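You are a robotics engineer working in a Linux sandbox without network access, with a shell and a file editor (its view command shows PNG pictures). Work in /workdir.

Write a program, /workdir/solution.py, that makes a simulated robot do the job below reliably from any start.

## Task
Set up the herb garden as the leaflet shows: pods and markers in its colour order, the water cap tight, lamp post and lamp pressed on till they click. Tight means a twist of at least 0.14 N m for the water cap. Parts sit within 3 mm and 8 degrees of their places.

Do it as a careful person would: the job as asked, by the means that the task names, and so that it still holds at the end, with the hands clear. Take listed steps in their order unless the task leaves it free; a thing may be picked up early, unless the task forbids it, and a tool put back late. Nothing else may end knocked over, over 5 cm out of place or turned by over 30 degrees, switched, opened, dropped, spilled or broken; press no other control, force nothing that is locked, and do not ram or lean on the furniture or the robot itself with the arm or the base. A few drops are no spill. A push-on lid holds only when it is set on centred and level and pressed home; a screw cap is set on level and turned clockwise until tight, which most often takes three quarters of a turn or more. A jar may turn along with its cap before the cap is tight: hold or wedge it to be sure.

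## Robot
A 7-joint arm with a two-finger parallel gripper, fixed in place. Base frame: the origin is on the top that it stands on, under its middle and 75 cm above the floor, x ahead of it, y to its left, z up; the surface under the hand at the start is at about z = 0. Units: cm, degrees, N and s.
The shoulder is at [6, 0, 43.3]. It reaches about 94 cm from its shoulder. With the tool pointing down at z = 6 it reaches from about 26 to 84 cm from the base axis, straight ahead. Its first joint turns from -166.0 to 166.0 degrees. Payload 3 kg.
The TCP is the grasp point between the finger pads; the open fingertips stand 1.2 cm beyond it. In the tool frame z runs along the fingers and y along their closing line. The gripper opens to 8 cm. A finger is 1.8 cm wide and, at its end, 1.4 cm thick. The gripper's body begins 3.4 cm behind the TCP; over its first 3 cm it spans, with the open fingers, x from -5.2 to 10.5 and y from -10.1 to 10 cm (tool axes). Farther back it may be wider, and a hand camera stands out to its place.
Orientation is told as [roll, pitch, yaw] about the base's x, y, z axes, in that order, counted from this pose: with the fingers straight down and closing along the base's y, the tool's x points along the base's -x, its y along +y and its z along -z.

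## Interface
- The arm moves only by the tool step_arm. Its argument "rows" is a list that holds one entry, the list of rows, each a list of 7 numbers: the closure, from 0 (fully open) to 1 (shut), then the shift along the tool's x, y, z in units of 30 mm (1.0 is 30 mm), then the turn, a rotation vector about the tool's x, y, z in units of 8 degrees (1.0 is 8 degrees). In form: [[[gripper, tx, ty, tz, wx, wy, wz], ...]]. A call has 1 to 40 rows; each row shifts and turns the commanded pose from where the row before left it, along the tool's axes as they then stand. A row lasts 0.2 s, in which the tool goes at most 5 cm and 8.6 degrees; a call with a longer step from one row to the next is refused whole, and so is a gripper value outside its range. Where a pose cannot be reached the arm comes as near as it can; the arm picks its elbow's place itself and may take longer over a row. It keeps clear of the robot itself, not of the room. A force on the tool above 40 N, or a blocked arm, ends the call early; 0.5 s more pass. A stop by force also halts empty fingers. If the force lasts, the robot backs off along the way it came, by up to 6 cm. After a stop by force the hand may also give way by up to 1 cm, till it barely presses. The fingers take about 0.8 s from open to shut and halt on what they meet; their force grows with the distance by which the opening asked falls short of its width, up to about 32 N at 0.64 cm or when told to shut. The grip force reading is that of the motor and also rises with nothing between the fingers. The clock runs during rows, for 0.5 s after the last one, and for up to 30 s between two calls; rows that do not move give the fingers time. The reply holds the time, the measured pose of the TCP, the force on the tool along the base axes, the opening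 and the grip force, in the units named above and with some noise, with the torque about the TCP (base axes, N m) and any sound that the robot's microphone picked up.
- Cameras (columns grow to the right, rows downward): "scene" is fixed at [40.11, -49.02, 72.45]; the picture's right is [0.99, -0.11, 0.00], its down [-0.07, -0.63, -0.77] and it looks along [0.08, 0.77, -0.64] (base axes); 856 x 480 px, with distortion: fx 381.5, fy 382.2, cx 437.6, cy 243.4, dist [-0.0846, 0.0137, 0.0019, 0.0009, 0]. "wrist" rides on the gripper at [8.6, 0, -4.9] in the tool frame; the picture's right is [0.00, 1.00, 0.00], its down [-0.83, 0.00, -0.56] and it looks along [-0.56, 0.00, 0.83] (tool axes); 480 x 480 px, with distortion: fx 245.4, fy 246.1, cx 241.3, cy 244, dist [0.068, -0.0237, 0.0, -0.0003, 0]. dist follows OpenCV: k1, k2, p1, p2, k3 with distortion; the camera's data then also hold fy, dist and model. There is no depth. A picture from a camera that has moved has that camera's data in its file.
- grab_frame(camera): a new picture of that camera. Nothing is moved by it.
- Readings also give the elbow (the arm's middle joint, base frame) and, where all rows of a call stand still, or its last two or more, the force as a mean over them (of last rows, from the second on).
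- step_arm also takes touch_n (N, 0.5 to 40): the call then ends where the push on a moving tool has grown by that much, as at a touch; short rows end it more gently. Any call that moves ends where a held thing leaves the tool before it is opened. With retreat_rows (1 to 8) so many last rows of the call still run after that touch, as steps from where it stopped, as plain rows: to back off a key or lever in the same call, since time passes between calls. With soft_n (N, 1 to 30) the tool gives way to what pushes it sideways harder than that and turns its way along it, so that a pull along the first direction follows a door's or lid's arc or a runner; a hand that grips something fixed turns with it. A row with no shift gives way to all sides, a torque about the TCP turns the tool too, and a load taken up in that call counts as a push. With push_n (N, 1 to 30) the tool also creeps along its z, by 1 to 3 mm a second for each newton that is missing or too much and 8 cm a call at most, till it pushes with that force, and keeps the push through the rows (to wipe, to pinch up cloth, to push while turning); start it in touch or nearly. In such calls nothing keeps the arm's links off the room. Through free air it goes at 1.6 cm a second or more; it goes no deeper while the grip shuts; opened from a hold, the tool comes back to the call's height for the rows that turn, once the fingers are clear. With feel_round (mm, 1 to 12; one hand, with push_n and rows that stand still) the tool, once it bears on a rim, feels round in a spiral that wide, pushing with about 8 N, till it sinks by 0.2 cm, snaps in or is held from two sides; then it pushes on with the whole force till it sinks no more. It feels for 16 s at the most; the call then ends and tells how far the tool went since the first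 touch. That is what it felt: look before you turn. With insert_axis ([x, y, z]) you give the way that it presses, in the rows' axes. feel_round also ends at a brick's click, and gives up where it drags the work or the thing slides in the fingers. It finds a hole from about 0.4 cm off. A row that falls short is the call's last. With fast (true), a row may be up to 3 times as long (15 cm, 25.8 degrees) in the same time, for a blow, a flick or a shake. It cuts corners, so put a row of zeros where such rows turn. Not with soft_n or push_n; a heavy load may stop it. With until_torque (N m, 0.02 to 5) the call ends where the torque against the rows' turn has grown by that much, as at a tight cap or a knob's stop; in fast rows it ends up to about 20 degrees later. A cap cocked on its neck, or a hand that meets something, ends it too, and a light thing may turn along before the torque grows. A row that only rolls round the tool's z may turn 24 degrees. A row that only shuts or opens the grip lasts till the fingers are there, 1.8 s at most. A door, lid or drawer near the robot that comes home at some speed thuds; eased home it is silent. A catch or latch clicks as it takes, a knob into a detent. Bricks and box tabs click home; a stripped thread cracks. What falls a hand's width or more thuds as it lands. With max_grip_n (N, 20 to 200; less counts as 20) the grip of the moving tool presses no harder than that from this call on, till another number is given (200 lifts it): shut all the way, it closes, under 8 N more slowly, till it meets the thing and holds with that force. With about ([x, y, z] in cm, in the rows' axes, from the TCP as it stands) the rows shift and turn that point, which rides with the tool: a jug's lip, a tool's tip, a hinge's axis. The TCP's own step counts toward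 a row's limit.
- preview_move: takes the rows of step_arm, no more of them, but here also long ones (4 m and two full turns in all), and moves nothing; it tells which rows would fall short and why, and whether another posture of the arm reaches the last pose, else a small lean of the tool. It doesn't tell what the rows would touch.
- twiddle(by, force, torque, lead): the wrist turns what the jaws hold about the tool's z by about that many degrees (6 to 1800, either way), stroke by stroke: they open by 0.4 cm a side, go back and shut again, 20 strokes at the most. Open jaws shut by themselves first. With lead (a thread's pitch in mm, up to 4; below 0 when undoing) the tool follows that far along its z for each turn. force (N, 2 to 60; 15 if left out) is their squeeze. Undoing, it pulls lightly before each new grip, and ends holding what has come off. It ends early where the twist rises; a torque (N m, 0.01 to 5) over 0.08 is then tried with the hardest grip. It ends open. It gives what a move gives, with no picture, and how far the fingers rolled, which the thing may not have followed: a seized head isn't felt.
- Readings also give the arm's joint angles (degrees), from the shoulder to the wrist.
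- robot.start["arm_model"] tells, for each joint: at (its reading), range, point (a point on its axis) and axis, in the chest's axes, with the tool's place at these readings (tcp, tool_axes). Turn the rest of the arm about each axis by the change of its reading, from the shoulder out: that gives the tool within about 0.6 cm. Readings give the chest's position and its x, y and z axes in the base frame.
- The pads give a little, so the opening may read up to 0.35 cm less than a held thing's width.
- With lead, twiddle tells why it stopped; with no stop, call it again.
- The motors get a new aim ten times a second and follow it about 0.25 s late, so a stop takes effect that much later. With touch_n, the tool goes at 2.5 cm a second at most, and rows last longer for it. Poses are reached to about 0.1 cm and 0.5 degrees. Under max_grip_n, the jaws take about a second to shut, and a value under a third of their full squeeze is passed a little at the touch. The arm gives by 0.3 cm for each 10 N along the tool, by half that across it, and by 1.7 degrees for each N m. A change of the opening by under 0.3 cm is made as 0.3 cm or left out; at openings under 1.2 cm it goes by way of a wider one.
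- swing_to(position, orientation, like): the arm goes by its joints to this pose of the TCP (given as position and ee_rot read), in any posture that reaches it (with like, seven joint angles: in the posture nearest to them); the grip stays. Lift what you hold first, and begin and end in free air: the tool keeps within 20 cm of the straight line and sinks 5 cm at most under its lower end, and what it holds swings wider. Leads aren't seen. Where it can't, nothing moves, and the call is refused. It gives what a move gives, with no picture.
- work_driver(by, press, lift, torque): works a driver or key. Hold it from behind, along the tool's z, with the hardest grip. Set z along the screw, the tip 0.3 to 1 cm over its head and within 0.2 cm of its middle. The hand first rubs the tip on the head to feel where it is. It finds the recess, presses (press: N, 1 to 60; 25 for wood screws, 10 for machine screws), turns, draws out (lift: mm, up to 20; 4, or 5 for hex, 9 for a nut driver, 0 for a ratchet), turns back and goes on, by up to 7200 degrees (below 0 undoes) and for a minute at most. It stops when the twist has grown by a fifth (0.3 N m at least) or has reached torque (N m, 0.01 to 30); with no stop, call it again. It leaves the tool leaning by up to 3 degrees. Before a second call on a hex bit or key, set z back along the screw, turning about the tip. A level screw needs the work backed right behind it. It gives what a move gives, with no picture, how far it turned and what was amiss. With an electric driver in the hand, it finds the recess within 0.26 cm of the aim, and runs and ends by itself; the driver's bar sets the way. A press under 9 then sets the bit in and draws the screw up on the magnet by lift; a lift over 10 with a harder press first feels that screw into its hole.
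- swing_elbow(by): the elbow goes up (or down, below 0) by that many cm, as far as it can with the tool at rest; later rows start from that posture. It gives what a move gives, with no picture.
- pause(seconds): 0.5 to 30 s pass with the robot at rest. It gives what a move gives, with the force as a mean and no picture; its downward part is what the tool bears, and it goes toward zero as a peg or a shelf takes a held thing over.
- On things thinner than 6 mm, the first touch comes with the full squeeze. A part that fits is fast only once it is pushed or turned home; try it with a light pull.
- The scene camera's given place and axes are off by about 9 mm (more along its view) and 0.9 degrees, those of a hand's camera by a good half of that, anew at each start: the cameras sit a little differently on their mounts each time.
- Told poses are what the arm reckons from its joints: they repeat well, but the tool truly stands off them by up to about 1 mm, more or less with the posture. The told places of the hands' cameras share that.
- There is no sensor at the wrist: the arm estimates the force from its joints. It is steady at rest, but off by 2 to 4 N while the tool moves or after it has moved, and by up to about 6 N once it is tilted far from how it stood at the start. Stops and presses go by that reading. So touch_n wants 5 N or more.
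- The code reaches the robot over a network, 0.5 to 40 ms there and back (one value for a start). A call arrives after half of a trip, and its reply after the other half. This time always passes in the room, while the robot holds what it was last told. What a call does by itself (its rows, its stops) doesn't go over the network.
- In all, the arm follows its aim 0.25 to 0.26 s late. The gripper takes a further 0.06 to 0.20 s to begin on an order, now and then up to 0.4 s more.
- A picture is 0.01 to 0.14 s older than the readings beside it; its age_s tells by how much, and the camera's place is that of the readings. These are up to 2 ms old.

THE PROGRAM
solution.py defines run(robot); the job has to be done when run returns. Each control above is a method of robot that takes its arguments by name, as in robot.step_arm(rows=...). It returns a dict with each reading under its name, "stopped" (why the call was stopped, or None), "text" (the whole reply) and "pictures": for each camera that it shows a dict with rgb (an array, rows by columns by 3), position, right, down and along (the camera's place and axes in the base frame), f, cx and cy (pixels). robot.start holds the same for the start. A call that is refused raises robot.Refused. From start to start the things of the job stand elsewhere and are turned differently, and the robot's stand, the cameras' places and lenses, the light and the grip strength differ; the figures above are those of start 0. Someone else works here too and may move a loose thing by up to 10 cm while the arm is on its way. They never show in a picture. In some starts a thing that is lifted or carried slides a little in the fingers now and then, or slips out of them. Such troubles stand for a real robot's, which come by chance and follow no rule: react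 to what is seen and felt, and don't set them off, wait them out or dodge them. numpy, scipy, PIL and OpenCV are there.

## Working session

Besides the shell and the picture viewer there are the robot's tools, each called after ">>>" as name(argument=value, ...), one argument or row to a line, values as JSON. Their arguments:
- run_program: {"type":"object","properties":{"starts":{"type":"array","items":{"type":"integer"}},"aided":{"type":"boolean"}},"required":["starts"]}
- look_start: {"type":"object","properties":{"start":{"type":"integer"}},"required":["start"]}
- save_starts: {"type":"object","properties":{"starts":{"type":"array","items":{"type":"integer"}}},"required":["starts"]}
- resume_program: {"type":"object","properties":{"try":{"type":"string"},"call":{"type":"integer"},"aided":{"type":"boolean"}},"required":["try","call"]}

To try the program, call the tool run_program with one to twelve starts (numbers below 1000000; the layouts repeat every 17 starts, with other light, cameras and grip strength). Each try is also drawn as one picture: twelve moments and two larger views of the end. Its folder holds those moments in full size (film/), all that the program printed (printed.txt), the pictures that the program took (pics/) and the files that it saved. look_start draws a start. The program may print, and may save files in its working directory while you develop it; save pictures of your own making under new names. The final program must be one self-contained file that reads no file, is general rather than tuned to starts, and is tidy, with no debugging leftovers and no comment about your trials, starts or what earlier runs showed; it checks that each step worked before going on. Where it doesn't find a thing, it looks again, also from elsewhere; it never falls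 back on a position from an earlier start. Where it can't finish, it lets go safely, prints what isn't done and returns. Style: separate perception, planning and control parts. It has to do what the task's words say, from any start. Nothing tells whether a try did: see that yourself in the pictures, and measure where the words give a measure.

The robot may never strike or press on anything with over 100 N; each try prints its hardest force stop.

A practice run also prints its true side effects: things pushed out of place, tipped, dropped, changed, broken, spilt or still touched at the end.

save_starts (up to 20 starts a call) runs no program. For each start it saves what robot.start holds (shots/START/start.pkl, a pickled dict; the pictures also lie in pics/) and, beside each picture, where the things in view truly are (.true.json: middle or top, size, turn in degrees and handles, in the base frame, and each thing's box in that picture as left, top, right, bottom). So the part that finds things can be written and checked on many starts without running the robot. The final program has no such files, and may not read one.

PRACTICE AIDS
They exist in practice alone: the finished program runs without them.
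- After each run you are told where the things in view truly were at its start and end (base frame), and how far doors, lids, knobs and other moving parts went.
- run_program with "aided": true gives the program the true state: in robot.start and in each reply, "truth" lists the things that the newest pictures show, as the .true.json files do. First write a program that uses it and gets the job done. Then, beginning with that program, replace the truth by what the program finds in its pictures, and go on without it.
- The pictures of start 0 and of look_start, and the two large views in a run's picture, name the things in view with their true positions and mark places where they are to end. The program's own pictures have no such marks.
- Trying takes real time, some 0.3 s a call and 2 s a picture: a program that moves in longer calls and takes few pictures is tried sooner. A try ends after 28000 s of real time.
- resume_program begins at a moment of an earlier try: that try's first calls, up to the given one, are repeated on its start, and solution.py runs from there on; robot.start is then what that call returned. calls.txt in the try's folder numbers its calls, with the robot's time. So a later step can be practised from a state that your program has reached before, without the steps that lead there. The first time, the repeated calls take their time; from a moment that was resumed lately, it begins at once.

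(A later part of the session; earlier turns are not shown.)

```bash
cd /workdir && cat src/40_perception.py
```

```text
# ======================================================================================
# Perception
# ======================================================================================

COARSE = 5          # pixels to a cell of a depth picture
PAD = 34
FINE = (0.5, 0.3, 0.2, 0.1)     # how far edges are looked for in the rounds of a fit
PLAIN = 18          # a part is in plain view when so many points of its outline are
CELL = 0.6          # the size of the cells in which the work space is searched
# For each colour: its hue, how far the hue may stray, and the least saturation and brightness.
HUES = {'red': (2, 9, 0.42, 0.2), 'orange': (19.5, 5.5, 0.66, 0.25), 'yellow': (50, 12, 0.52, 0.22),
        'green': (135, 35, 0.3, 0.1), 'blue': (226, 14, 0.3, 0.3), 'purple': (272, 22, 0.28, 0.16)}


def ramp(value, zero, one):
    return np.clip((value - zero) / (one - zero), 0, 1)


def sample(image, uv):
    """The image's values at the places uv (last axis: column, row)."""
    count = uv.size // 2
    grid = np.zeros((count // 1024 + 1, 1024, 2), np.float32)
    grid.reshape(-1, 2)[:count] = uv.reshape(-1, 2)
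    values = cv2.remap(image, grid, None, cv2.INTER_LINEAR, borderMode=cv2.BORDER_REPLICATE)
    return values.reshape(-1, *image.shape[2:])[:count].reshape(uv.shape[:-1] + image.shape[2:])


@dataclass
class Eye:
    """The hand's camera: how it sits on its mount, and the gains that take its colour cast out."""
    mount: Pose = field(default_factory=Pose)
    balance: np.ndarray = field(default_factory=lambda: np.ones(3, np.float32))


class View:
    """A picture of the hand's camera."""

    def __init__(self, eye, picture, tool, opening):
        self.eye, self.tool = eye, tool
        u, _, vt = np.linalg.svd(np.array([picture['right'], picture['down'], picture['along']], float).T)
        self.told = Pose(picture['position'], u @ vt)
        self.focal = np.array([picture['f'], picture.get('fy', picture['f'])], float)
        self.centre = np.array([picture['cx'], picture['cy']], float)
        self.distortion = np.array(picture.get('dist', np.zeros(5)), float)
        self.rgb = cv2.GaussianBlur(np.asarray(picture['rgb'], np.float32) / 255, (0, 0), 0.6)
        self.size = np.array(self.rgb.shape[1::-1])
        self.hand = Obstacles([s.placed(tool) for s in hand_solids(opening)])
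        self.tints = {}

    @property
    def camera(self):
        return self.told * self.eye.mount

    def project(self, points, camera=None):
        local = (camera or self.camera).inv()(points)
        flat = np.clip(local[..., :2] / np.maximum(local[..., 2:], 0.01), -1.3, 1.3)
        x, y = flat[..., 0], flat[..., 1]
        k1, k2, p1, p2, k3 = self.distortion
        r2 = x * x + y * y
        radial = 1 + r2 * (k1 + r2 * (k2 + r2 * k3))
        bent = np.stack([x * radial + 2 * p1 * x * y + p2 * (r2 + 2 * x * x),
                         y * radial + 2 * p2 * x * y + p1 * (r2 + 2 * y * y)], -1)
        return np.where(local[..., 2:] > 1, bent * self.focal + self.centre, -99.0)

    def frames(self, uv):
        return ((uv > 3) & (uv < self.size - 4)).all(-1)

    def sees(self, points, things, grow=0.12):
        eye = self.camera.p
        return (self.frames(self.project(points)) & (self.hand.entry(eye, points, 0.15) > 1).all(0)
                & (things.entry(eye, points, grow) > 1).all(0))

    def depths(self, things, grow):
        """A coarse picture of how far each ray goes before it meets one of the things."""
        grid = np.stack(np.meshgrid(*[np.arange(COARSE / 2, n, COARSE) for n in self.size]), -1)
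        matrix = np.array([[self.focal[0], 0, self.centre[0]], [0, self.focal[1], self.centre[1]], [0, 0, 1]])
        flat = cv2.undistortPoints(grid.reshape(-1, 1, 2), matrix, self.distortion)[:, 0]
        rays = self.camera(unit(np.c_[flat, np.ones(len(flat))]))
        return things.entry(self.camera.p, rays, grow).min(0, initial=999).reshape(grid.shape[:2])

    def tint(self, name):
        """How well each pixel agrees with a tint, from 0 to 1."""
        if name not in self.tints:
            self.tints[name] = tint_map(self.rgb * self.eye.balance, name).astype(np.float32)
        return self.tints[name]

    def slopes(self, name):
        """The gradient of a tint's picture."""
        if (name, 'slopes') not in self.tints:
            self.tints[name, 'slopes'] = np.dstack(np.gradient(cv2.GaussianBlur(self.tint(name), (0, 0), 0.8))[::-1])
        return self.tints[name, 'slopes']

    def outline(self, corners, pose, spacing=4.0):
        """Points on the outline of a convex body (in its frame), and the outward directions in the picture."""
        local = (self.camera.inv() * pose)(corners)
        flat = local[:, :2] / np.maximum(local[:, 2:], 0.5) * self.focal
        loop = cv2.convexHull(flat.astype(np.float32), returnPoints=False)[:, 0]
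        loop = np.r_[loop, loop[0]]
        length = np.r_[0, np.cumsum(np.linalg.norm(np.diff(flat[loop], axis=0), axis=1) + 1e-9)]
        count = int(np.clip(length[-1] / spacing, 8, 120))
        at = (np.arange(count) + 0.5) * length[-1] / count
        k = np.searchsorted(length, at) - 1
        a, b = corners[loop[k]], corners[loop[k + 1]]
        points = a + ((at - length[k]) / (length[k + 1] - length[k]))[:, None] * (b - a)
        tangent = unit(self.project(pose(points + 0.02 * unit(b - a))) - self.project(pose(points)))
        return points, tangent[:, ::-1] * [1, -1]

    def edges(self, uv, normals, tint, reach):
        """How far along each normal the likeliest edge of a patch of that tint lies, and how clear it is."""
        steps = np.arange(-np.ceil(reach) - 2.5, np.ceil(reach) + 2.6, 0.5)
        places = uv[:, None] + normals[:, None] * steps[:, None]
        colours, member = sample(self.rgb, places), sample(self.tint(tint), places)
        change = np.linalg.norm(colours[:, 5:-3] - colours[:, 3:-5], axis=2)
        level = (colours[:, 8:] + colours[:, :-8]).mean(2) / 2
        contrast = np.linalg.norm(colours[:, 7:-1] - colours[:, 1:-7], axis=2) / (level + 0.12)
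        polarity = 1.0 if tint == 'any' else ramp(member[:, :-8] - member[:, 8:], 0.0, 0.2)
        steps, clear = steps[5:-5], (ramp(contrast, 0.06, 0.3) * polarity)[:, 1:-1]
        before, here, after = change[:, :-2], change[:, 1:-1], change[:, 2:]
        clear *= (here >= before) & (here > after)
        rows, best = np.arange(len(uv)), (clear * here ** 0.5 * np.exp(-(steps / reach) ** 2)).argmax(1)
        before, here, after = before[rows, best], here[rows, best], after[rows, best]
        return steps[best] + 0.25 * np.clip((before - after) / np.minimum(before - 2 * here + after, -1e-9), -1, 1), clear[rows, best]


def tint_map(rgb, name):
    hue, saturation, value = np.moveaxis(cv2.cvtColor(rgb, cv2.COLOR_RGB2HSV), 2, 0)
    blueness = (rgb[..., 2] - rgb[..., 0]) / (value + 0.1)
    if name in HUES:
        middle, stray, vivid, bright = HUES[name]
        return (ramp(abs((hue - middle + 180) % 360 - 180), 1.2 * stray, 0.7 * stray)
                * ramp(saturation, vivid - 0.08, vivid + 0.08) * ramp(value, 0.6 * bright, 1.2 * bright))
    if name == 'black':
        return ramp(np.log(value + 0.04), np.log(0.42), np.log(0.09))
    if name == 'glass':
        return ramp(blueness, -0.35, 0.16) * ramp(value, 0.15, 0.5) * ramp(saturation * (blueness > 0), 0.5, 0.35)
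    if name == 'white':
        return ramp(value, 0.35, 0.75) * ramp(saturation + 0.2 * (blueness < 0), 0.5, 0.3)
    return 1 - np.sqrt(value) if name == 'any' else 1 - value


@dataclass
class Contour:
    """The visible part of one body's outline in one view."""
    view: View
    body: Body
    points: np.ndarray
    normals: np.ndarray


def contours_of(looks, pose, views, things, floor=-np.inf):
    found = []
    for view in views:
        if not view.frames(view.project(pose(looks.corners))).any():
            continue
        eye = pose.inv()(view.camera.p)
        for k, body in enumerate(looks.bodies):
            if not body.lying and abs(pose.R[2, 2]) < 0.7:
                continue
            points, normals = view.outline(body.corners, pose)
            keep = view.sees(pose(points), things) & looks.shows(k, eye, points) & (pose(points)[:, 2] > floor)
            if keep.sum() > 2:
                found.append(Contour(view, body, points[keep], normals[keep]))
    return found


def find_edges(contour, pose, reach):
    """The edges near a contour: their places in the picture, their offsets and how clear they are."""
    view, points = contour.view, pose(contour.points)
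    uv = view.project(points)
    pixels = np.clip(reach * view.focal[0] / np.linalg.norm(points.mean(0) - view.camera.p), 1.6, 25)
    offsets, clear = view.edges(uv, contour.normals, contour.body.tint, pixels)
    return uv + offsets[:, None] * contour.normals, offsets, clear, pixels


def fit(looks, views, things, model, count, reaches, floor=-np.inf):
    """Fits the outlines to the edges in the views. model(x) gives the pose and the camera's mount for
    count numbers x that are expected to be about 0, give or take 1. Returns the numbers."""
    x = np.zeros(count)
    eye = views[0].eye
    for reach in reaches:
        pose, eye.mount = model(x)
        trials = [model(x + 1e-3 * e) for e in np.eye(count)]
        errors, slopes, weights, scales = [], [], [], []
        for c in contours_of(looks, pose, views, things, floor):
            target, offsets, clear, pixels = find_edges(c, pose, reach)
            moved = np.array([c.view.project(p(c.points), c.view.told * mount) for p, mount in trials])
            slopes.append((((moved - target) * c.normals).sum(2) + offsets).T / 1e-3)
            errors.append(offsets)
            weights.append(clear * c.body.weight)
            scales.append(np.full(len(clear), 0.25 + pixels / 5))
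        if not errors:
            break
        errors, slopes, weights, scales = map(np.concatenate, (errors, slopes, weights, scales))
        step = np.zeros(count)
        for widen in (3, 2, 1, 1, 1):
            w = weights / (1 + ((errors - slopes @ step) / (widen * scales)) ** 2) / (2 * scales) ** 2
            step = np.linalg.solve(slopes.T * w @ slopes + np.eye(count), slopes.T * w @ errors - x)
        x += step
    eye.mount = model(x)[1]
    return x


@dataclass
class Match:
    """How well a thing at some pose agrees with the pictures."""
    share: float                # of its visible outline that lies on edges
    visible: float              # the number of points on that outline
    views: int                  # in how many views most of what is visible does so


def match_of(looks, pose, views, things, floor=-np.inf):
    hits, totals = np.zeros((2, len(views)))
    for c in contours_of(looks, pose, views, things, floor):
        _, offsets, clear, pixels = find_edges(c, pose, 0.1)
        hits[views.index(c.view)] += c.body.weight * (clear * ramp(abs(offsets) / pixels, 1.1, 0.5)).sum()
        totals[views.index(c.view)] += c.body.weight * len(clear)
    return Match(hits.sum() / (totals.sum() + 3), totals.sum(), int((hits > 0.4 * totals + 2).sum()))


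def shifted(pose, motion, centre):
    """The pose after a shift and a turn (six numbers) about a point."""
    return pose.turned(turn(motion[3:]), centre).moved(motion[:3])


def fit_trough(views, trough, things, reaches, with_mount):
    """The trough's pose from its openings; with views from many sides, the camera's mount as well."""
    mount = views[0].eye.mount
    spread = np.r_[1.0, 1.0, 0.01 if with_mount else 0.5, 0, 0, 2.0, np.repeat([0.5, 0.6], 3) * with_mount]

    def model(x):
        x = x * spread
        return shifted(trough, x[:6], trough.p), mount * Pose(x[6:9], turn(x[9:]))

    return model(fit(TROUGH_LOOKS, views, things, model, 12, reaches))[0]


def track_trough(views, trough, things):
    """The trough where it has slid to, and the match of its openings there."""
    mount, spread = views[0].eye.mount, np.array([0.4, 0.4, 0, 0, 0, 0.4])

    def model(x):
        return shifted(trough, x * spread, trough.p), mount

    pose = model(fit(TROUGH_LOOKS, views, things, model, 6, (0.6, 0.4, 0.2, 0.1)))[0]
    return pose, match_of(TROUGH_LOOKS, pose, views, things)


def find_trough(view):
    """Looks for the trough's row of holes in one view."""
    step, radius = 0.15, HOLE_RADIUS
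    xs, ys = np.arange(*AREA[0], step), np.arange(*AREA[1], step)
    plane = np.stack([*np.meshgrid(xs, ys), np.full((len(ys), len(xs)), BOARD_TOP + TROUGH_HEIGHT)], -1)
    uv = view.project(plane)
    grey = cv2.GaussianBlur(sample(view.rgb.mean(2), uv), (0, 0), 1.5)
    slope = np.array(np.gradient(grey))[::-1]
    slope *= view.frames(uv) / (np.linalg.norm(slope, axis=0) + 0.01)
    offset = np.array(np.meshgrid(*[np.arange(-18, 19) * step] * 2))
    rim = np.exp(-((np.hypot(*offset) - radius) / step) ** 2)
    roundness = sum(cv2.filter2D(s, -1, o / radius * rim / rim.sum()) for s, o in zip(slope, offset))
    peaks = (roundness > 0.55) & (roundness == cv2.dilate(roundness, np.ones((21, 21))))
    holes = plane[peaks][np.argsort(-roundness[peaks])[:8]]
    found = []
    for first, last in itertools.permutations(holes, 2):
        if abs(np.linalg.norm(first - last) / np.linalg.norm(HOLES[0] - HOLES[-1]) - 1) < 0.08:
            R = turn_onto(Y, first - last) if (first - last)[1] > 0 else turn_onto(-Y, first - last) @ about(2, 180)
            guess = Pose((first + last) / 2 - R @ (HOLES[0] + HOLES[-1]) / 2, R)
            pose = fit_trough([view], guess, Obstacles([]), (0.8, 0.5, 0.3, 0.2), False)
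            found.append((match_of(TROUGH_LOOKS, pose, [view], Obstacles([])).share, pose))
    support, pose = max(found, key=lambda f: f[0], default=(0, None))
    return Pose([*pose.p[:2], BOARD_TOP + TROUGH_HEIGHT], pose.R) if support > 0.72 else None


def balance_of(views, trough):
    """The gains that make the trough's top grey."""
    points = trough([(x, y, 0) for x in (-3.3, 2.8) for y in range(-10, 17, 2)])
    white = np.median(np.vstack([sample(v.rgb, v.project(points))[v.sees(points, Obstacles([]))] for v in views]), 0)
    return (white.mean() / white).astype(np.float32)


def read_leaflet(view, trough):
    """The colours in the leaflet's plan of the garden, beginning at the end that is far from the blue cap, or None."""
    step = 0.1
    ys, zs = np.arange(24, -24, -step), np.arange(22, 0, -step)
    face = np.stack([np.zeros((len(zs), len(ys))), *np.meshgrid(ys, zs)], -1)
    uv = view.project((trough * LEAFLET_FACE)(face))
    rgb = sample(view.rgb, uv)
    paper = cv2.medianBlur((rgb * 255).astype(np.uint8), 61).astype(np.float32) + 5
    hue, saturation, _ = np.moveaxis(cv2.cvtColor(cv2.GaussianBlur(rgb / paper, (0, 0), 2.5), cv2.COLOR_RGB2HSV), 2, 0)
    vivid = ramp(saturation, 0.12, 0.3) * view.frames(uv)
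    ink = {name: cv2.blur(ramp(abs((hue - HUES[name][0] + 180) % 360 - 180), 32, 16) * vivid, (9, 9))
           for name in COLOURS + ('blue',)}
    readings = []
    for pitch in np.arange(2.3, 3.2, 0.1) / step:
        row = {(name, k): np.roll(ink[name], (round(0.3 * pitch), round((4.05 - k) * pitch)), (0, 1))
               for name in COLOURS for k in range(4)}
        readings += [(np.minimum.reduce([ink['blue']] + [row[name, k] for k, name in enumerate(order)]).max(), order)
                     for order in itertools.permutations(COLOURS)]
    score, order = max(readings)
    return order if score > 0.3 and all(s < score / 2 for s, other in readings if other != order) else None


def floor_of(part):
    return part.pose.p[2] + part.depth + 0.1 if part.depth else -np.inf


def fit_part(part, views, things, reaches, spread=None, frame=None):
    """The part moved to where its outlines fit best, and the match there. The spread tells how far it may shift
    along and turn about the axes of the frame; without one it keeps resting as it does."""
    frame = frame or Pose(part.pose(part.looks.anchor))
    if spread is None:
        spread = (1, 1, 0, 0, 0, 0 if part.kind.round else 12) if part.standing else (1, 1, 0.1, 1, 1, 15)
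    free = np.diag(spread)[np.flatnonzero(spread)]
    mount = views[0].eye.mount

    def model(x):
        motion = x @ free
        return shifted(part.pose, np.r_[frame.R @ motion[:3], frame.R @ motion[3:]], frame.p), mount

    pose = model(fit(part.looks, views, things, model, len(free), reaches, floor_of(part)))[0]
    return replace(part, pose=pose), match_of(part.looks, pose, views, things, floor_of(part))


def sweep(part, views, things, reach, step=0.15):
    """The part slid over its top to where its outlines lie best on edges, and the share of them that then do."""
    line = np.arange(-int(reach / step), int(reach / step) + 1) * step
    shifts = np.stack(np.meshgrid(line, line), -1).reshape(-1, 2).astype(np.float32)
    score, total = np.zeros(len(shifts)), 8.0
    for c in contours_of(part.looks, part.pose, views, things, floor_of(part)):
        every = 1 + len(c.points) // 40
        points, normals = part.pose(c.points[::every]), c.normals[::every].astype(np.float32)
        uv = c.view.project(points)
        rates = np.array([(c.view.project(points + axis) - c.view.project(points - axis)).ravel() / 2 for axis in (X, Y)])
        slopes = sample(c.view.slopes(c.body.tint), uv + (shifts @ rates).reshape(len(shifts), -1, 2))
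        fall = -(slopes[..., 0] * normals[:, 0] + slopes[..., 1] * normals[:, 1])
        evidence = np.tanh(abs(fall) / 0.03) if c.body.tint == 'any' else np.tanh(np.maximum(fall, -0.02) / 0.07)
        score += every * c.body.weight * evidence.sum(1)
        total += every * c.body.weight * len(points)
    best = (score / total - 0.01 * (shifts ** 2).sum(1) / reach ** 2).argmax()
    return replace(part, pose=part.pose.moved(np.r_[shifts[best], 0])), score[best] / total


def align(part, views, things, reach):
    """As sweep, but the part may turn on its top as well."""
    best = sweep(part, views, things, reach)
    for angle in () if part.kind.round and part.standing else (16, 8, 4):
        part = best[0]
        turned = [replace(part, pose=part.pose.turned(about(2, a), part.middle)) for a in (angle, -angle)]
        best = max([best] + [sweep(t, views, things, 0.9) for t in turned], key=lambda f: f[1])
    return best


def refit(part, views, things):
    """The part where the views show it, near the place where it was, and the match there."""
    fitted, match = fit_part(part, views, things, FINE)
    if match.share < 0.55 and match.visible > PLAIN:
        farther, other = fit_part(sweep(part, views, things, 1.5)[0], views, things, FINE)
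        if other.share > match.share + 0.15:
            return farther, other
    return fitted, match


def fit_held(part, view, things):
    """The part where it has slid to in the fingers, or None if the view doesn't tell that it has."""
    near = (0.15, 0.03, 0.15, 0.3, 0.7, 0.3) if part.kind is MARKER else (0.01, 0.01, 0.01, 0.1, 0.2, 0.1)
    stayed, staying = fit_part(part, [view], things, FINE[1:], near, view.tool)
    guesses = [replace(part, pose=part.pose.moved(-drop * Z).turned(turn(angle * view.tool.R[:, 1]), view.tool.p))
               for drop, angle in ((0, 0), (0.5, 0), (1.0, 0), (0, 12), (0, -12))]
    slid, match = max((fit_part(guess, [view], things, FINE, (0.3, 0.03, 0.3, 0.5, 4, 0.5), view.tool) for guess in guesses),
                      key=lambda f: f[1].share)
    print('         held: staying %.2f slid %.2f' % (staying.share, match.share), 'foot', slid.pose.p - part.pose.p, 'turn', view.tool.R.T @ turn_of(slid.pose.R @ part.pose.R.T)) #dev
    print('         near', stayed.pose.p - part.pose.p) #dev
    return slid if match.share > max(staying.share + 0.2, 0.55) else stayed if staying.share > 0.7 else None


@functools.lru_cache(None)
def rests_of(kind):
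    """The ways in which a kind of part can rest with its anchor over the origin: the pose and the depth in a holder,
    points that then show the part's tint and points round them that don't."""
    looks = looks_of(kind, 'own')
    found = []
    for tilt, depth in [(tilt, 0.0) for tilt in kind.tilts] + [(0 * Y, kind.holder)] * (kind.holder > 0):
        R = turn(tilt)
        standing = abs(R[2, 2]) > 0.99
        corners = looks.corners @ R.T
        pose = Pose(-(R @ looks.anchor) * [1, 1, 0] - (corners[:, 2].min() - 0.2 * (kind is MARKER and standing)) * Z, R)
        bodies = [b for b in looks.bodies if b.tint == looks.tint or not standing and b.tint == 'any']
        bodies = bodies[:1] if kind is DOME and standing else bodies
        corners = pose(np.vstack([b.corners for b in bodies]))
        points = np.random.default_rng(0).uniform(corners.min(0) - 1.5, corners.max(0) + 1.5, (20000, 3))
        points = points[points[:, 2] > depth]
        distance = Obstacles([b.solid.placed(pose) for b in bodies]).distance(points)
        inner = points[distance < 0.15 + 0.3 * distance.min()][:40]
        outer = points[(abs(distance - 1.0) < 0.2) & (points[:, 2] > inner[:, 2].mean())][:40]
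        turns = [0] if standing and kind.round else range(0, 180 if standing else 360, 6 if kind in (LAMP, POST) else 15)
        found += [(Pose(R=about(2, yaw)) * pose, depth, inner @ about(2, yaw).T, outer @ about(2, yaw).T) for yaw in turns]
    return found


class Search:
    """Finds parts in views from several sides. Each cell of the space gets the share of the views in which it
    shows a tint; where these fit the shape of a resting part, the part's outlines are fitted to the pictures."""

    def __init__(self, views, area=AREA):
        self.views = views
        self.low = np.r_[area[:, 0], 0.3]
        axes = [np.arange(a, b, CELL) for a, b in zip(self.low, np.r_[area[:, 1], 19.0])]
        cells = np.stack(np.meshgrid(*axes, indexing='ij'), -1)
        self.shape, cells = cells.shape[:3], cells.reshape(-1, 3)
        self.sights = []
        for view in views:
            uv = view.project(cells)
            inside = np.flatnonzero(view.frames(uv))
            column, row = (uv[inside] // COARSE).astype(int).T
            self.sights.append((inside, uv[inside].astype(np.float32), row * (view.size[0] // COARSE) + column,
                                np.linalg.norm(cells[inside] - view.camera.p, axis=1).astype(np.float32)))

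    def votes(self, tint, scene):
        tints = {'white', 'glass'} if tint in ('white', 'glass') else {tint}
        alike = [s for part in scene.parts for s in part.solids() if any(b.tint in tints for b in part.looks.bodies)]
        alike += [s.placed(scene.trough) for s in [LEAFLET] + TROUGH_SOLIDS * (tint in ('white', 'glass'))]
        alike += STAND * (tint in ('black', 'white', 'glass'))
        things, alike = scene.obstacles(), Obstacles(alike)
        total, count = np.zeros((2, np.prod(self.shape)), np.float32)
        for view, (inside, uv, ray, distance) in zip(self.views, self.sights):
            depth = np.minimum(view.depths(things, 0.0), view.depths(view.hand, 0.25))
            depth[view.depths(alike, 0.3) < depth + 0.5] = 0
            seen = distance < depth.ravel()[ray]
            total[inside] += seen * sample(ramp(view.tint(tint), 0.45, 0.8), uv)
            count[inside] += seen
        return (total / (count + 0.5)).reshape(self.shape)

    def guesses(self, kind, colour, scene):
        """Poses in which the part may rest, the likeliest first; a few for each spot."""
        looks = looks_of(kind, colour)
        votes = self.votes(looks.tint, scene)
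        columns = np.argwhere(votes.max(2) > 0.4)
        xy = self.low[:2] + CELL * columns
        votes = np.pad(votes, PAD)
        strides = np.array(votes.strides) // votes.itemsize
        found = []
        for level, valid in scene.levels(xy, 0.6):
            places, base = xy[valid], (columns[valid] + PAD) @ strides[:2] + PAD * strides[2]
            for pose, depth, *points in rests_of(kind) if valid.any() else []:
                if depth and level != BOARD_TOP:
                    continue
                inner, outer = [votes.take(base[:, None] + np.rint((p + (level - self.low[2]) * Z) / CELL).astype(int) @ strides)
                                for p in points]
                score = inner.mean(1) - 0.6 * outer.mean(1)
                found += [(score[k], places[k], level, pose, depth) for k in np.argsort(-score)[:250] if score[k] > 0.1]
        middles, spots = np.zeros((0, 2)), []
        for score, place, level, pose, depth in sorted(found, key=lambda f: -f[0]):
            middle = place + pose(kind.height / 2 * Z)[:2]
            near = np.flatnonzero(np.hypot(*(middles - middle).T) < 2.6)
            if not len(near):
                middles, near = np.vstack([middles, middle]), [len(spots)]
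                spots.append({})
            rivals = spots[near[0]].setdefault((level, round(pose.R[2, 2], 1), round(pose.R[2, 1], 1)), [])
            if len(rivals) < (1 if abs(pose.R[2, 2]) > 0.99 and kind.round else 8):
                if all((pose.R * other.pose.R).sum() < 2.88 for _, other in rivals):
                    rivals.append((score, Part(kind, pose.moved(np.r_[place, level]), colour, depth)))
        spots = [sorted(sum(spot.values(), []), key=lambda f: -f[0]) for spot in spots]
        return [[part for score, part in spot if score > 0.35 * spot[0][0]] for spot in spots]

    def best_rest(self, guesses, things):
        """Of the guesses for one spot the one that fits best, and its match."""
        swept = sorted((sweep(guess, self.views, things, 2.2) for guess in guesses), key=lambda f: -f[1])
        rivals = [part for part, score in swept[:4] if score > max(0.25, swept[0][1] - 0.2)]
        fits = [fit_part(align(part, self.views, things, 0.6)[0], self.views, things, FINE) for part in rivals]
        if DEBUG: print('      ', guesses[0], guesses[0].middle, [(round(f[1], 2), round(angle_between(f[0].pose.R[:, 2], Z))) for f in swept[:5]], [(round(f[1].share, 2), f[1].views, round(angle_between(f[0].pose.R[:, 2], Z))) for f in fits]) #dev
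        fits += [fit_part(replace(part, pose=part.pose.turned(about(2, 180), part.middle)), self.views, things, FINE)
                 for part, _ in fits if part.kind is DOME and not part.standing]
        return max(fits, key=lambda f: f[1].share + 0.1 * f[0].upright, default=(None, Match(0, 0, 0)))

    def find(self, kind, colour, count, scene):
        """Up to so many parts of a kind that are not yet in the scene."""
        things, found = scene.obstacles(), []
        for guesses in self.guesses(kind, colour, scene)[:count + 6]:
            if any(np.linalg.norm(guesses[0].middle - part.middle) < 3 for part, _ in found):
                continue
            part, match = self.best_rest(guesses, things)
            if match.share > 0.4 and match.views > 1 and things.distance(part.middle) > -0.3:
                found.append((replace(part, sure=part.upright and match.share > 0.62), match.share + 0.15 * part.upright))
            if sum(part.sure for part, _ in found) >= count:
                break
        best = []
        for part, _ in sorted(found, key=lambda f: -f[1]):
            if len(best) < count and all(np.linalg.norm(part.middle - other.middle) > 3 for other in best):
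                best.append(part)
        return best
```

```bash
cd /workdir && cat dev_run.py ex/skip.py ed.py lib.py; cat dev_world.py; cat lg.py; cat pv.sh; cat tmp/plan.py
```

```text
import pickle,time
np.set_printoptions(suppress=True,linewidth=200,precision=2)
import builtins,signal,os,re,sys,traceback
LIMIT=3300
def _late(*a): builtins.print('WATCHDOG',flush=True); os._exit(3)
signal.signal(signal.SIGALRM,_late); signal.alarm(LIMIT)
_T0=time.time(); _NOW=[0,0,0]
def print(*x):
    s=re.sub(r'(\d\.\d\d)\d+',r'\1',' '.join(map(str,x)).replace('np.float64','').replace('np.float32',''))
    open('out.txt','a').write(s+'\n')
    if not s.startswith(' '): builtins.print(s)
KEYS=('time_s','position','ee_rot','contact_force','moment','finger_gap','gripper_force','joint angles','elbow','chest position','chest axes','mean force')
def tell_reply(a):
    r=a.reply; _NOW[0]=r['time_s']; _NOW[2]+=1
    x=[l.replace("the force on the tool changed by as much as was asked; the commanded pose now lies on the row's line, as far along as the tool got",'TOUCH').replace('; the commanded pose is now the measured one','') for l in r['text'].split('\n') if l.split(':')[0] not in KEYS and not l.startswith('joints allow')]
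    if x and r is not a.robot.start: print('        %.1f'%r['time_s'],a.tool.p,'F',r['contact_force'],'gap',r['finger_gap'],x)
def log_picture(lo,pic):
    a=lo.arm; h=lo.pilot.hold; tag=sys._getframe(2).f_code.co_name
    if tag=='look_from': tag=sys._getframe(3).f_code.co_name
    P=lambda t:(t.p,t.R)
    e=dict(tag=tag,t=_NOW[0],tool=P(a.tool),gap=a.gap,q=a.q,pic=dict(pic,rgb=cv2.imencode('.png',pic['rgb'])[1]),mount=P(lo.eye.mount),balance=lo.eye.balance,
           trough=lo.scene.trough and P(lo.scene.trough),parts=[(p.kind.name,p.colour,p.depth,p.pose.p,p.pose.R) for p in lo.scene.parts],holders=[(s.pose.p,s.pose.R,s.half) for s in lo.scene.holders],
           held=h and (h.part.kind.name,h.part.colour,h.pose.p,h.pose.R))
    pickle.dump(e,open('log.pk','ab')); print('        pic',_NOW[1],tag,'%.1f'%_NOW[0]); _NOW[1]+=1
def tell_access(g,a): print('     access',describe(a.way[-1]),'leg',(a.way[0].p-a.way[1].p).round(1),a.postures[posture_cost(a.postures).argmin()].round())
def tell_move(g,m):
    print('  == %.0f s (real %.0f)'%(_NOW[0],time.time()-_T0),m.part,m.part.middle,'seat' if m.seat else 'station','score %.1f width %.2f'%(m.transfer.score,m.transfer.grasp.width))
    tell_access(g,m.transfer.pick); tell_access(g,m.transfer.place)
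_run=run
def run(robot):
    try: _run(robot)
    except Exception: print(traceback.format_exc())
    print('end %.0f s, real %.0f s'%(_NOW[0],time.time()-_T0))
_survey=Lookout.survey
def _skip(self):
    _survey(self); sc=self.scene
    for step in sc.steps[:SKIP]:
        for seat in step: sc.holders+=seat.filled().solids()
    sc.steps=sc.steps[SKIP:]
Lookout.survey=_skip
SKIP=3; MOST_TROUBLES=5; signal.alarm(2000)
def edit(f,*pairs):
    f='/workdir/'+f; s=open(f).read()
    for a,b in pairs:
        assert s.count(a)==1,(f,a,s.count(a))
        s=s.replace(a,b)
    open(f,'w').write(s)
def between(f,a,b,new):
    f='/workdir/'+f; s=open(f).read(); assert s.count(a)==1,(a,s.count(a)); i=s.index(a); j=s.index(b,i) if b else len(s)
    open(f,'w').write(s[:i]+new+s[j:])
import glob,time,sys,pickle
for _f in sorted(glob.glob('/workdir/src/[0-9]*.py')): exec(compile(open(_f).read(),_f,'exec'))
exec(open('/workdir/dev_world.py').read())
np.set_printoptions(suppress=True,linewidth=180,precision=2)
def known_scene(things,dy=0):
    """Development only: the scene from known places."""
    sc=Scene(Pose((36.2,15.7+dy,8.8)),unseen=0)
    for i,c in enumerate(('yellow','green','purple','red')): sc.parts.append(Part(MARKER,Pose((18,-10.8+5*i+dy,1.4)),c,1.5))
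    sc.parts+=[Part(GAUGE,Pose((22.5,-17.8+dy,1.2)),depth=2.4),Part(CAP,Pose((17.5,11.2+dy,1.2))),Part(POST,Pose((17.5,19.7+dy,1.2)),depth=2.4),Part(LAMP,Pose((24.5,8.7+dy,1.2)))]
    sc.holders=[p.holder() for p in sc.parts if p.depth]
    for k,x,y,z in things: sc.parts.append(Part(k,Pose((x,y,z))))
    return sc
START2=[(POT,13.9,36,1.2),(POT,31,41,1.2),(POT,26.2,49.6,1.2),(POT,41.1,47.1,1.2),(POD,22.4,42.9,1.2),(POD,21.7,26.7,1.2),(POD,13.7,46,1.2),(POD,23.9,34.9,1.2),
 (DOME,28,-11.1,1.2),(DOME,28.6,-18.4,1.2),(DOME,39.5,-9.6,1.2),(DOME,46.9,-18.1,1.2)]
def describe(t):
    R=t.R; z=R[:,2]; y=R[:,1]
    yaw=np.degrees(np.arctan2(-y[0],y[1])); L=about(2,-yaw)@R
    return 'p=%s yaw %.0f pitch %.0f roll %.0f'%(t.p.round(2),yaw,np.degrees(np.arctan2(-L[0,2],-L[2,2])),np.degrees(np.arcsin(y[2])))
def rooms(sc,part,t,opening):
    O=sc.obstacles(part); a=stacked([t])
    return 'hand %.2f tips %.2f body %.2f'%(O.clearance(HAND,*a,3)[0],O.clearance(fingers(opening),*a,3)[0],body_room(*a)[0])
def tell(sc,part,T):
    if T is None: print(part,'NO PLAN'); return
    print(part,'score %.2f merit %.2f width %.2f'%(T.score,T.grasp.merit,T.grasp.width))
    for n,a in(('pick',T.pick),('place',T.place)):
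        q=a.postures[posture_cost(a.postures).argmin()]
        print('   ',n,describe(a.way[-1]),rooms(sc,part,a.way[-1],T.grasp.opening),'leg',(a.way[0].p-a.way[1].p).round(1),len(a.postures),q.round())
def TP(p,yaw,pitch,roll=0): return Pose(p,about(2,yaw)@about(0,roll)@about(1,pitch)@DOWN)
DEBUG=False
"""Helpers for log.pk files. exec after lib.py."""
import builtins,re
def tell_reply(*a): pass
def rundir(run,start=None): return glob.glob('/workdir/runs/%03d_start%s'%(run,start if start is not None else '*'))[0]
def entries(d):
    L=[]; f=open(d+'/log.pk','rb')
    for _ in range(5000):
        try: L.append(pickle.load(f))
        except Exception: break
    return L
KINDS={k.name:k for k,_,_ in KIT}
def eye_of(e): return Eye(Pose(*e['mount']),e['balance'])
def view_of(e,eye=None): return View(eye or eye_of(e),dict(e['pic'],rgb=cv2.imdecode(e['pic']['rgb'],1)),Pose(*e['tool']),e['gap'])
def scene_of(e):
    sc=Scene(Pose(*e['trough']),unseen=0)
    sc.parts=[Part(KINDS[n],Pose(p,R),c,d) for n,c,d,p,R in e['parts']]
    sc.holders=[Solid(Pose(p,R),h) for p,R,h in e['holders']]
    sc.steps=steps_of(sc.trough,COLOURS)
    for s in sc.seats:
        s.part=next((p for p in sc.parts if p.kind is s.kind and np.linalg.norm(p.pose.p-s.pose.p)<0.6),None)
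    return sc
def held_of(e):
    if e['held']: n,c,p,R=e['held']; return Part(KINDS[n],Pose(*e['tool'])*Pose(p,R),c)
def picture(e,win=None,scale=1.0,over=True,gamma=0.8,label='',extra=()):
    v=view_of(e); im=cv2.imdecode(e['pic']['rgb'],1)[...,::-1]
    x,y,w,h=win or (0,0,480,480)
    im=cv2.resize((255*(im[y:y+h,x:x+w]/255.)**gamma).astype(np.uint8),None,fx=scale,fy=scale,interpolation=cv2.INTER_CUBIC if scale>1 else cv2.INTER_AREA)
    if over and e['trough']:
        for part in scene_of(e).parts+[held_of(e)]*bool(e['held'])+list(extra):
            for c in contours_of(part.looks,part.pose,[v],Obstacles([]),floor_of(part)):
                for u in (v.project(part.pose(c.points))-[x,y]+0.5)*scale-0.5: cv2.circle(im,tuple(int(round(t)) for t in u),0 if scale<1.5 else 1,(255,0,255) if part in extra else (255,255,0),-1)
    cv2.putText(im,label+' %s %.0f'%(e['tag'],e['t']),(3,13),0,0.45,(0,255,255),1); return im
def sheet(ims,cols,f='/workdir/tmp/m.png'):
    h=max(i.shape[0] for i in ims); w=max(i.shape[1] for i in ims); rows=-(-len(ims)//cols)
    M=np.zeros((rows*h,cols*w,3),np.uint8)
    for k,i in enumerate(ims): M[k//cols*h:k//cols*h+i.shape[0],k%cols*w:k%cols*w+i.shape[1]]=i
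    cv2.imwrite(f,M)
def print(*x,**k): builtins.print(re.sub(r'(\d\.\d\d)\d+',r'\1',' '.join(map(str,x)).replace('np.float64','').replace('np.float32','')),flush=True)
#!/bin/bash
cd /workdir; timeout 300 python3 -c "exec(open('pv.py').read())" "$@"
exec(open('lib.py').read())
import json,os
def layout(s):
    dy=5*(s in (4,5,6,8,12,13)); sc=known_scene([],dy); T={}
    fs=glob.glob('shots/%d/pics/*.true.json'%s); ts=[t for f in fs for t in json.load(open(f))['things']]
    for d in glob.glob('runs/021_start*')+['runs/020_start6','runs/020_start11']:
        if int(d.split('start')[1])%17==s: ts+=[t for l in pickle.load(open(d+'/log.pkl','rb')) for t in l['truth'] or []]
    for t in ts:
        k={'net pot':POT,'seed pod':POD,'pod dome':DOME}.get(t['name'])
        if k and all(np.linalg.norm(np.array(t['centre'])-p.middle)>1.5 for p in sc.parts):
            R=np.eye(3)
            if t['tilt']>45: R=about(2,(t['yaw']-90)%180+180 if k is DOME else (t['yaw'])%180+90)@about(1,t['tilt'])
            sc.parts.append(Part(k,Pose(np.array(t['centre'])-R[:,2]*k.height/2,R),COLOURS[sum(p.kind is POD for p in sc.parts)%4] if k is POD else ''))
    f='tmp/parts_%d.pkl'%s
    if os.path.exists(f):
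        for n,c,d,p,R in pickle.load(open(f,'rb')):
            for q in sc.parts:
                if q.kind.name==n and not q.upright and np.linalg.norm(q.middle-p-R[:,2]*q.kind.height/2)<1:
                    if q.kind is DOME and R[1,2]>0: continue
                    q.pose=Pose(q.middle-R[:,2]*q.kind.height/2,R)
    sc.steps=steps_of(sc.trough,COLOURS); return sc
_p=print
VERB=os.environ.get('V')
def print(*a):
    if VERB: _p(*a)
for s in map(int,os.environ['S'].split()):
    sc=layout(s); out=[]; t0=time.time()
    for step in sc.steps[int(os.environ.get('A',0)):int(os.environ.get('B',9))]:
        for _ in range(12):
            seats=[x for x in step if not x.part]
            if not seats: break
            if not any((p.kind,p.colour)==(x.kind,x.colour) for p in sc.loose() for x in seats): out.append('(no %s)'%seats[0].kind.name); break
            t=time.time(); m=plan_move(sc,seats,[])
            if not m: out.append('NOPLAN '+seats[0].kind.name); break
            if VERB: tell(sc,m.part,m.transfer)
            out.append('%s%s%s %.0f%s'%(str(m.part)[:3],'' if m.part.upright else '_','' if m.seat else '>st',m.transfer.score,' %.0fs'%(time.time()-t) if time.time()-t>5 else ''))
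            m.part.pose=m.transfer.place.goal; m.part.depth=m.lead; m.part.parkings+=1
            if m.seat: m.seat.part=m.part
    _p(s,'%.0fs'%(time.time()-t0),', '.join(out),flush=True)
```

```bash
cd /workdir && grep -v "found \|pic \|near \|option" runs/024_start19/out.txt | cut -c1-210 | sed -n 1,140p
```

```text
   trough [36.22 15.55  8.8 ] [ 0.    0.   -0.01] mount [-0.27 -0.04 -0.7 ] [ 0.47 -0.39  0.26] Match(share=(0.98), visible=(1101.0), views=11)
      track [-0. -0.] -0.01 0.98 1101
   missing []
  == 18 s (real 122) yellow marker [ 18.01 -10.85   3.4 ] seat score -5.0 width 3.60
     access p=[ 18.01 -10.85   6.2 ] yaw -180 pitch -5 roll 0 leg [0.  0.  5.5] [ -22.   15.  -26.  164. -154.   -7.  -73.]
     access p=[31.32 15.95 11.95] yaw 180 pitch -5 roll 0 leg [0.  0.  5.4] [  51.   18.  -25.  140. -160.  -30.    8.]
      locate yellow marker [0.05 0.06 0.  ] [0.   0.   0.22] 0.90 32 / 0.90 32
      locate yellow marker [0.01 0.01 0.  ] [ 0.    0.   -0.28] 0.94 81 / 0.92 49
        69.7 [ 18.11 -11.16   6.  ] F [-0.6, 0.1, 1.9] gap 4.6 ['stopped in row 10: TOUCH']
      dipped 0.30 -0.20 of -0.43 [-0.6  0.1  1.9]
      nudged -0.20 -0.03 [0.  6.3 5.2]
      wedged -0.30 -0.38 [-1.   5.   1.2] ((0.81), (0.31))
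      gripped 3.51 [-1.5 11.2  3.6]
         held: staying 0.42 slid 0.43 foot [0.63 0.09 0.25] turn [ 0.6  10.48 -0.21]
      track [-0.01 -0.01] 2.10e-05 0.99 271
        91.5 [31.29 15.89 13.41] F [-0.3, -0.1, 1.4] gap 3.51 ['stopped in row 10: TOUCH']
      lowered 1.39 of 1.65
        98.1 [31.49 15.76 11.98] F [-2.1, 0.8, 1.4] gap 3.5 ['the tool went since the first touch: [0.22, -0.14, -1.43]', 'stopped in row 3: it sank and bears again, or is held from two sides']
      felt -0.04 off [ 0.18 -0.14 -0.04]
      track [-0.   -0.02] 0.00 0.98 257
      seated yellow marker [ 0.04 -0.02 -0.01] 0.88 21
  == 103 s (real 282) green marker [18.04 -5.84  3.4 ] station score -4.0 width 3.60
     access p=[18.04 -5.84  5.99] yaw 5 pitch 53 roll 0 leg [ 2.2 -1.1  4.9] [-82.  38.  55. 158. -51.  73.  26.]
     access p=[33.8   1.01 13.04] yaw -30 pitch 53 roll 0 leg [0.  0.  5.3] [ 36.  18. -43. 144.  27.  79.  -1.]
      locate green marker [ 0.02 -0.03  0.  ] [ 0.    0.   -0.28] 0.85 29 / 0.85 29
      locate green marker [-0.03  0.01  0.  ] [ 0.    0.   -0.46] 0.83 70 / 0.77 41
        146.0 [17.98 -6.24  5.91] F [-3.1, 0.1, 0.8] gap 4.6 ['stopped in row 10: TOUCH']
      dipped 0.28 -0.27 of -0.61 [-3.1  0.1  0.8]
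      nudged -0.29 -0.04 [-4.   9.9  8.2]
      wedged -0.31 -0.39 [-4.  10.3  7. ] ((0.83), (0.40))
      gripped 3.53 [-7.  10.2  9.5]
         held: staying 0.55 slid 0.69 foot [ 0.12 -0.07 -0.02] turn [-0.36 -1.34  0.23]
      track [ 0.03 -0.1 ] 0.07 0.98 130
        164.0 [33.86  0.78 13.22] F [-3.2, 0.6, 1.3] gap 3.53 ['stopped in row 21: TOUCH']
      lowered -0.02 of 1.65
  == 169 s (real 379) green marker [33.86  0.91 10.45] seat score -0.5 width 3.60
     access p=[33.68  1.01 12.62] yaw -30 pitch -15 roll 0 leg [0.  0.  5.4] [ 80.   7. -59. 158. 148. -11. -97.]
     access p=[31.11 30.2  11.32] yaw 0 pitch -15 roll 0 leg [0.  0.  5.4] [ 72.  22.  -9. 132. 152. -22. -91.]
      locate green marker [0.11 0.01 0.  ] [ 0.    0.   -2.18] 0.91 29 / 0.91 29
      locate green marker [0.01 0.01 0.  ] [ 0.    0.   -0.05] 0.95 71 / 0.92 42
      gripped 3.51 [ 0.8 -0.3  0.3]
         held: staying 0.88 slid 0.89 foot [ 0.03 -0.02  0.07] turn [ 0.04 -5.39  0.07]
      track [-0.1   0.01] 0.10 0.98 143
        202.3 [31.09 30.18 11.33] F [0.2, 0.7, 1.5] gap 3.51 ['stopped in row 21: TOUCH']
      lowered -0.05 of 1.65
      track [0.09 0.  ] 0.19 0.97 123
      seated green marker [-0.05 -0.03 -0.03] 0.90 29
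  == 207 s (real 463) red marker [18.02  4.16  3.4 ] station score -9.1 width 3.60
     access p=[18.23  4.14  6.2 ] yaw -4 pitch 50 roll 0 leg [2.3 0.8 4.9] [-95.  81.  63. 157. -66.  94.  62.]
     access p=[34.06  0.81 13.25] yaw -30 pitch 50 roll 0 leg [0.  0.  5.3] [ 31.  14. -38. 145.  24.  75.   2.]
      locate red marker [-0.01 -0.14  0.  ] [ 0.    0.   -0.24] 0.87 28 / 0.87 28
      locate red marker [ 0.02 -0.01  0.  ] [ 0.    0.   -0.11] 0.89 63 / 0.85 35
        243.5 [18.29  4.46  6.14] F [-3.0, 1.6, 2.6] gap 4.62 ['stopped in row 10: TOUCH']
      dipped 0.23 -0.26 of -0.62 [-3.   1.6  2.6]
      nudged -0.22 -0.12 [-2.5 -5.5  6.1]
        246.9 [18.09  4.64  6.36] F [-1.6, -2.0, 2.0] gap 4.64 ['stopped in row 6: TOUCH']
      wedged -0.13 -0.44 [-1.6 -2.   2. ] ((0.67), (0.92))
      gripped 3.53 [-3.4 -7.5  4.7]
         held: staying 0.51 slid 0.64 foot [ 0.6  -0.35  0.07] turn [  0.2  -11.95  -0.12]
      track [ 0.01 -0.01] 0.11 0.98 137
        263.0 [33.79  0.89 13.43] F [-2.6, 0.7, 1.9] gap 3.51 ['stopped in row 21: TOUCH']
      lowered 0.00 of 1.65
  == 268 s (real 557) red marker [33.87  0.91 10.45] seat score -0.4 width 3.60
     access p=[33.87  0.91 12.62] yaw -30 pitch -10 roll 0 leg [0.  0.  5.4] [   4.    5.   12.  155.  148.  -16. -103.]
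     access p=[31.32 23.01 11.32] yaw 0 pitch -10 roll 0 leg [0.  0.  5.4] [ 47.  16.   8. 141. 149. -20. -97.]
      locate red marker [-0.34  0.09  0.  ] [ 0.    0.   -7.18] 0.60 28 / 0.60 28
      locate red marker [0.01 0.01 0.  ] [ 0.    0.   -0.57] 0.66 68 / 0.66 40
      gripped 3.53 [-0.6 -0.4  0.6]
         held: staying 0.55 slid 0.60 foot [-0.55 -0.04  0.08] turn [ 0.4  10.5  -0.16]
      track [-0.08  0.01] 0.14 0.98 170
        295.8 [31.34 23.   12.92] F [-0.5, -0.7, 0.0] gap 3.53 ['stopped in row 8: TOUCH']
      lowered 1.56 of 1.65
        311.7 [31.4  23.07 12.7 ] F [0.1, -1.3, 3.0] gap 3.53 ['the tool went since the first touch: [0.09, 0.06, -0.23]', 'stopped in row 3: it sank and bears again, or is held from two sides']
      felt 1.34 off [ 0.16 -0.    1.34]
         held: staying 0.66 slid 0.70 foot [ 0.02 -0.01  0.14] turn [ 0.28  0.41 -0.27]
      track [0.01 0.01] 0.16 0.98 174
        324.5 [31.24 22.98 12.82] F [0.1, 1.5, 2.0] gap 3.53 ['stopped in row 9: TOUCH']
      lowered 1.46 of 1.65
        341.4 [31.74 22.9  12.65] F [-0.3, 2.9, 4.8] gap 3.53 ['the tool went since the first touch: [0.47, -0.06, -0.15]']
      felt 1.29 off [ 0.46 -0.11  1.29]
         held: staying 0.69 slid 0.74 foot [-0.71 -0.04  0.32] turn [ 0.32 11.   -0.17]
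      track [ 0.04 -0.03] 0.14 0.98 174
        350.5 [31.29 23.01 12.76] F [2.1, 1.1, 0.8] gap 3.53 ['stopped in row 9: TOUCH']
      lowered 1.40 of 1.65
        366.1 [30.33 23.16 11.17] F [0.5, 1.0, 0.3] gap 3.53 ['the tool went since the first touch: [-0.98, 0.13, -1.57]', 'stopped in row 3: it sank and bears again, or is held from two sides']
      felt -0.19 off [-1.15  0.11 -0.19]
      track [-0.02  0.01] 0.13 0.98 166
      seated red marker [ 0.  0. -0.] 0.00 27
371 s: the red marker is not seen in its place
      track [0.01 0.01] 0.07 0.97 490
      claim red marker [0. 0. 0.] Match(share=(0.0), visible=(46.0), views=0)
   missing []
  == 383 s (real 843) purple marker [18.04 -0.84  3.4 ] station score -5.2 width 3.60
     access p=[18.66 -0.89  6.2 ] yaw -5 pitch 53 roll 0 leg [ 2.5 -0.2  4.9] [ 74.  46. -58. 158.  46.  72. -37.]
     access p=[34.35  0.61 13.25] yaw -30 pitch 53 roll 0 leg [0.  0.  5.3] [ 35.  18. -43. 143.  27.  80.  -1.]
      locate purple marker [ 0.01 -0.16  0.  ] [ 0.    0.   -1.11] 0.88 25 / 0.88 25
      locate purple marker [0.01 0.01 0.  ] [0.   0.   0.19] 0.95 65 / 0.93 40
      gripped 3.48 [-3.   1.3  0.6]
         held: staying 0.69 slid 0.73 foot [-0.23  0.13  0.05] turn [ 0.29  2.1  -0.21]
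      track [ 0.02 -0.01] 0.10 0.97 132
        417.1 [34.56  0.61 13.34] F [-1.7, 1.1, 0.9] gap 3.48 ['stopped in row 21: TOUCH']
      lowered 0.04 of 1.65
  == 422 s (real 898) purple marker [33.84  0.92 10.45] seat score -0.3 width 3.60
     access p=[33.84  0.92 12.62] yaw -30 pitch -10 roll 0 leg [0.  0.  5.4] [   4.    5.   12.  155.  148.  -16. -103.]
     access p=[31.32  8.61 11.32] yaw 0 pitch -10 roll 0 leg [0.  0.  5.3] [  31.    5.    1.  157.  149.  -11. -118.]
      locate purple marker [0.03 0.03 0.  ] [0.   0.   2.32] 0.90 28 / 0.90 28
      locate purple marker [0.03 0.01 0.  ] [0.   0.   0.53] 0.94 68 / 0.91 40
      gripped 3.51 [-0.1  1.   1.9]
         held: staying 0.85 slid 0.86 foot [ 0.07 -0.03  0.12] turn [ 0.19 -5.55 -0.07]
      track [-0.06 -0.03] 0.10 0.98 162
        454.5 [31.28  8.6  11.27] F [0.4, 1.1, 1.4] gap 3.51 ['stopped in row 20: TOUCH']
      lowered -0.01 of 1.65
      track [-0.03 -0.01] 0.13 0.98 153
      seated purple marker [-0.   -0.02 -0.02] 0.90 28
      track [0.06 0.01] -0.00 0.98 413
      claim red marker [0. 0. 0.] Match(share=(0.0), visible=(78.0), views=0)
   missing []
  == 469 s (real 967) red pod [21.73 26.63  4.6 ] station score -0.2 width 3.30
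     access p=[21.73 26.63  7.6 ] yaw 20 pitch 15 roll 0 leg [0.  0.  5.6] [138.  28. -69. 158.  63.  43. -10.]
     access p=[53.99 46.89  7.6 ] yaw 140 pitch 15 roll 0 leg [0.  0.  5.6] [ 48.  44.  -1.  97. -22.  40. -76.]
      locate red pod [-0.07 -0.1   0.  ] [0. 0. 0.] 0.83 43 / 0.83 43
      locate red pod [0.02 0.03 0.  ] [0. 0. 0.] 0.86 111 / 0.85 67
      gripped 3.14 [-0.1  1.2  1.3]
         held: staying 0.66 slid 0.67 foot [-0.01 -0.03 -0.01] turn [-0.15 -0.59 -0.03]
      track [0. 0.] -0.00 0.00 0
        511.3 [54.05 46.96  7.63] F [0.4, 0.4, 1.9] gap 3.14 ['stopped in row 15: TOUCH']
      lowered -0.03 of 0.00
  == 516 s (real 1035) purple pod [23.92 34.85  4.6 ] station score 0.5 width 3.30
     access p=[23.92 34.85  7.6 ] yaw 20 pitch -0 roll 0 leg [0.  0.  5.6] [119.  22. -45. 152.  52.  19.   5.]
     access p=[22.49 33.4   7.6 ] yaw 30 pitch -0 roll 0 leg [0.  0.  5.6] [119.  19. -44. 156.  52.  17.  -4.]
      locate purple pod [-0.07 -0.12  0.  ] [0. 0. 0.] 0.86 49 / 0.86 49
      locate purple pod [-0.01 -0.    0.  ] [0. 0. 0.] 0.87 121 / 0.84 72
      gripped 3.14 [0.3 0.4 1.2]
         held: staying 0.79 slid 0.77 foot [ 0.08  0.05 -0.06] turn [-0.03 -0.09  0.01]
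      track [-0.06  0.04] 0.05 0.95 57
        543.0 [22.38 33.4   7.63] F [-1.6, 0.8, 2.9] gap 3.14 ['stopped in row 13: TOUCH']
      lowered 0.01 of 0.00
      track [0.05 0.04] 0.01 0.99 412
      claim red marker [0. 0. 0.] Match(share=(0.0), visible=(79.0), views=0)
   missing []
```

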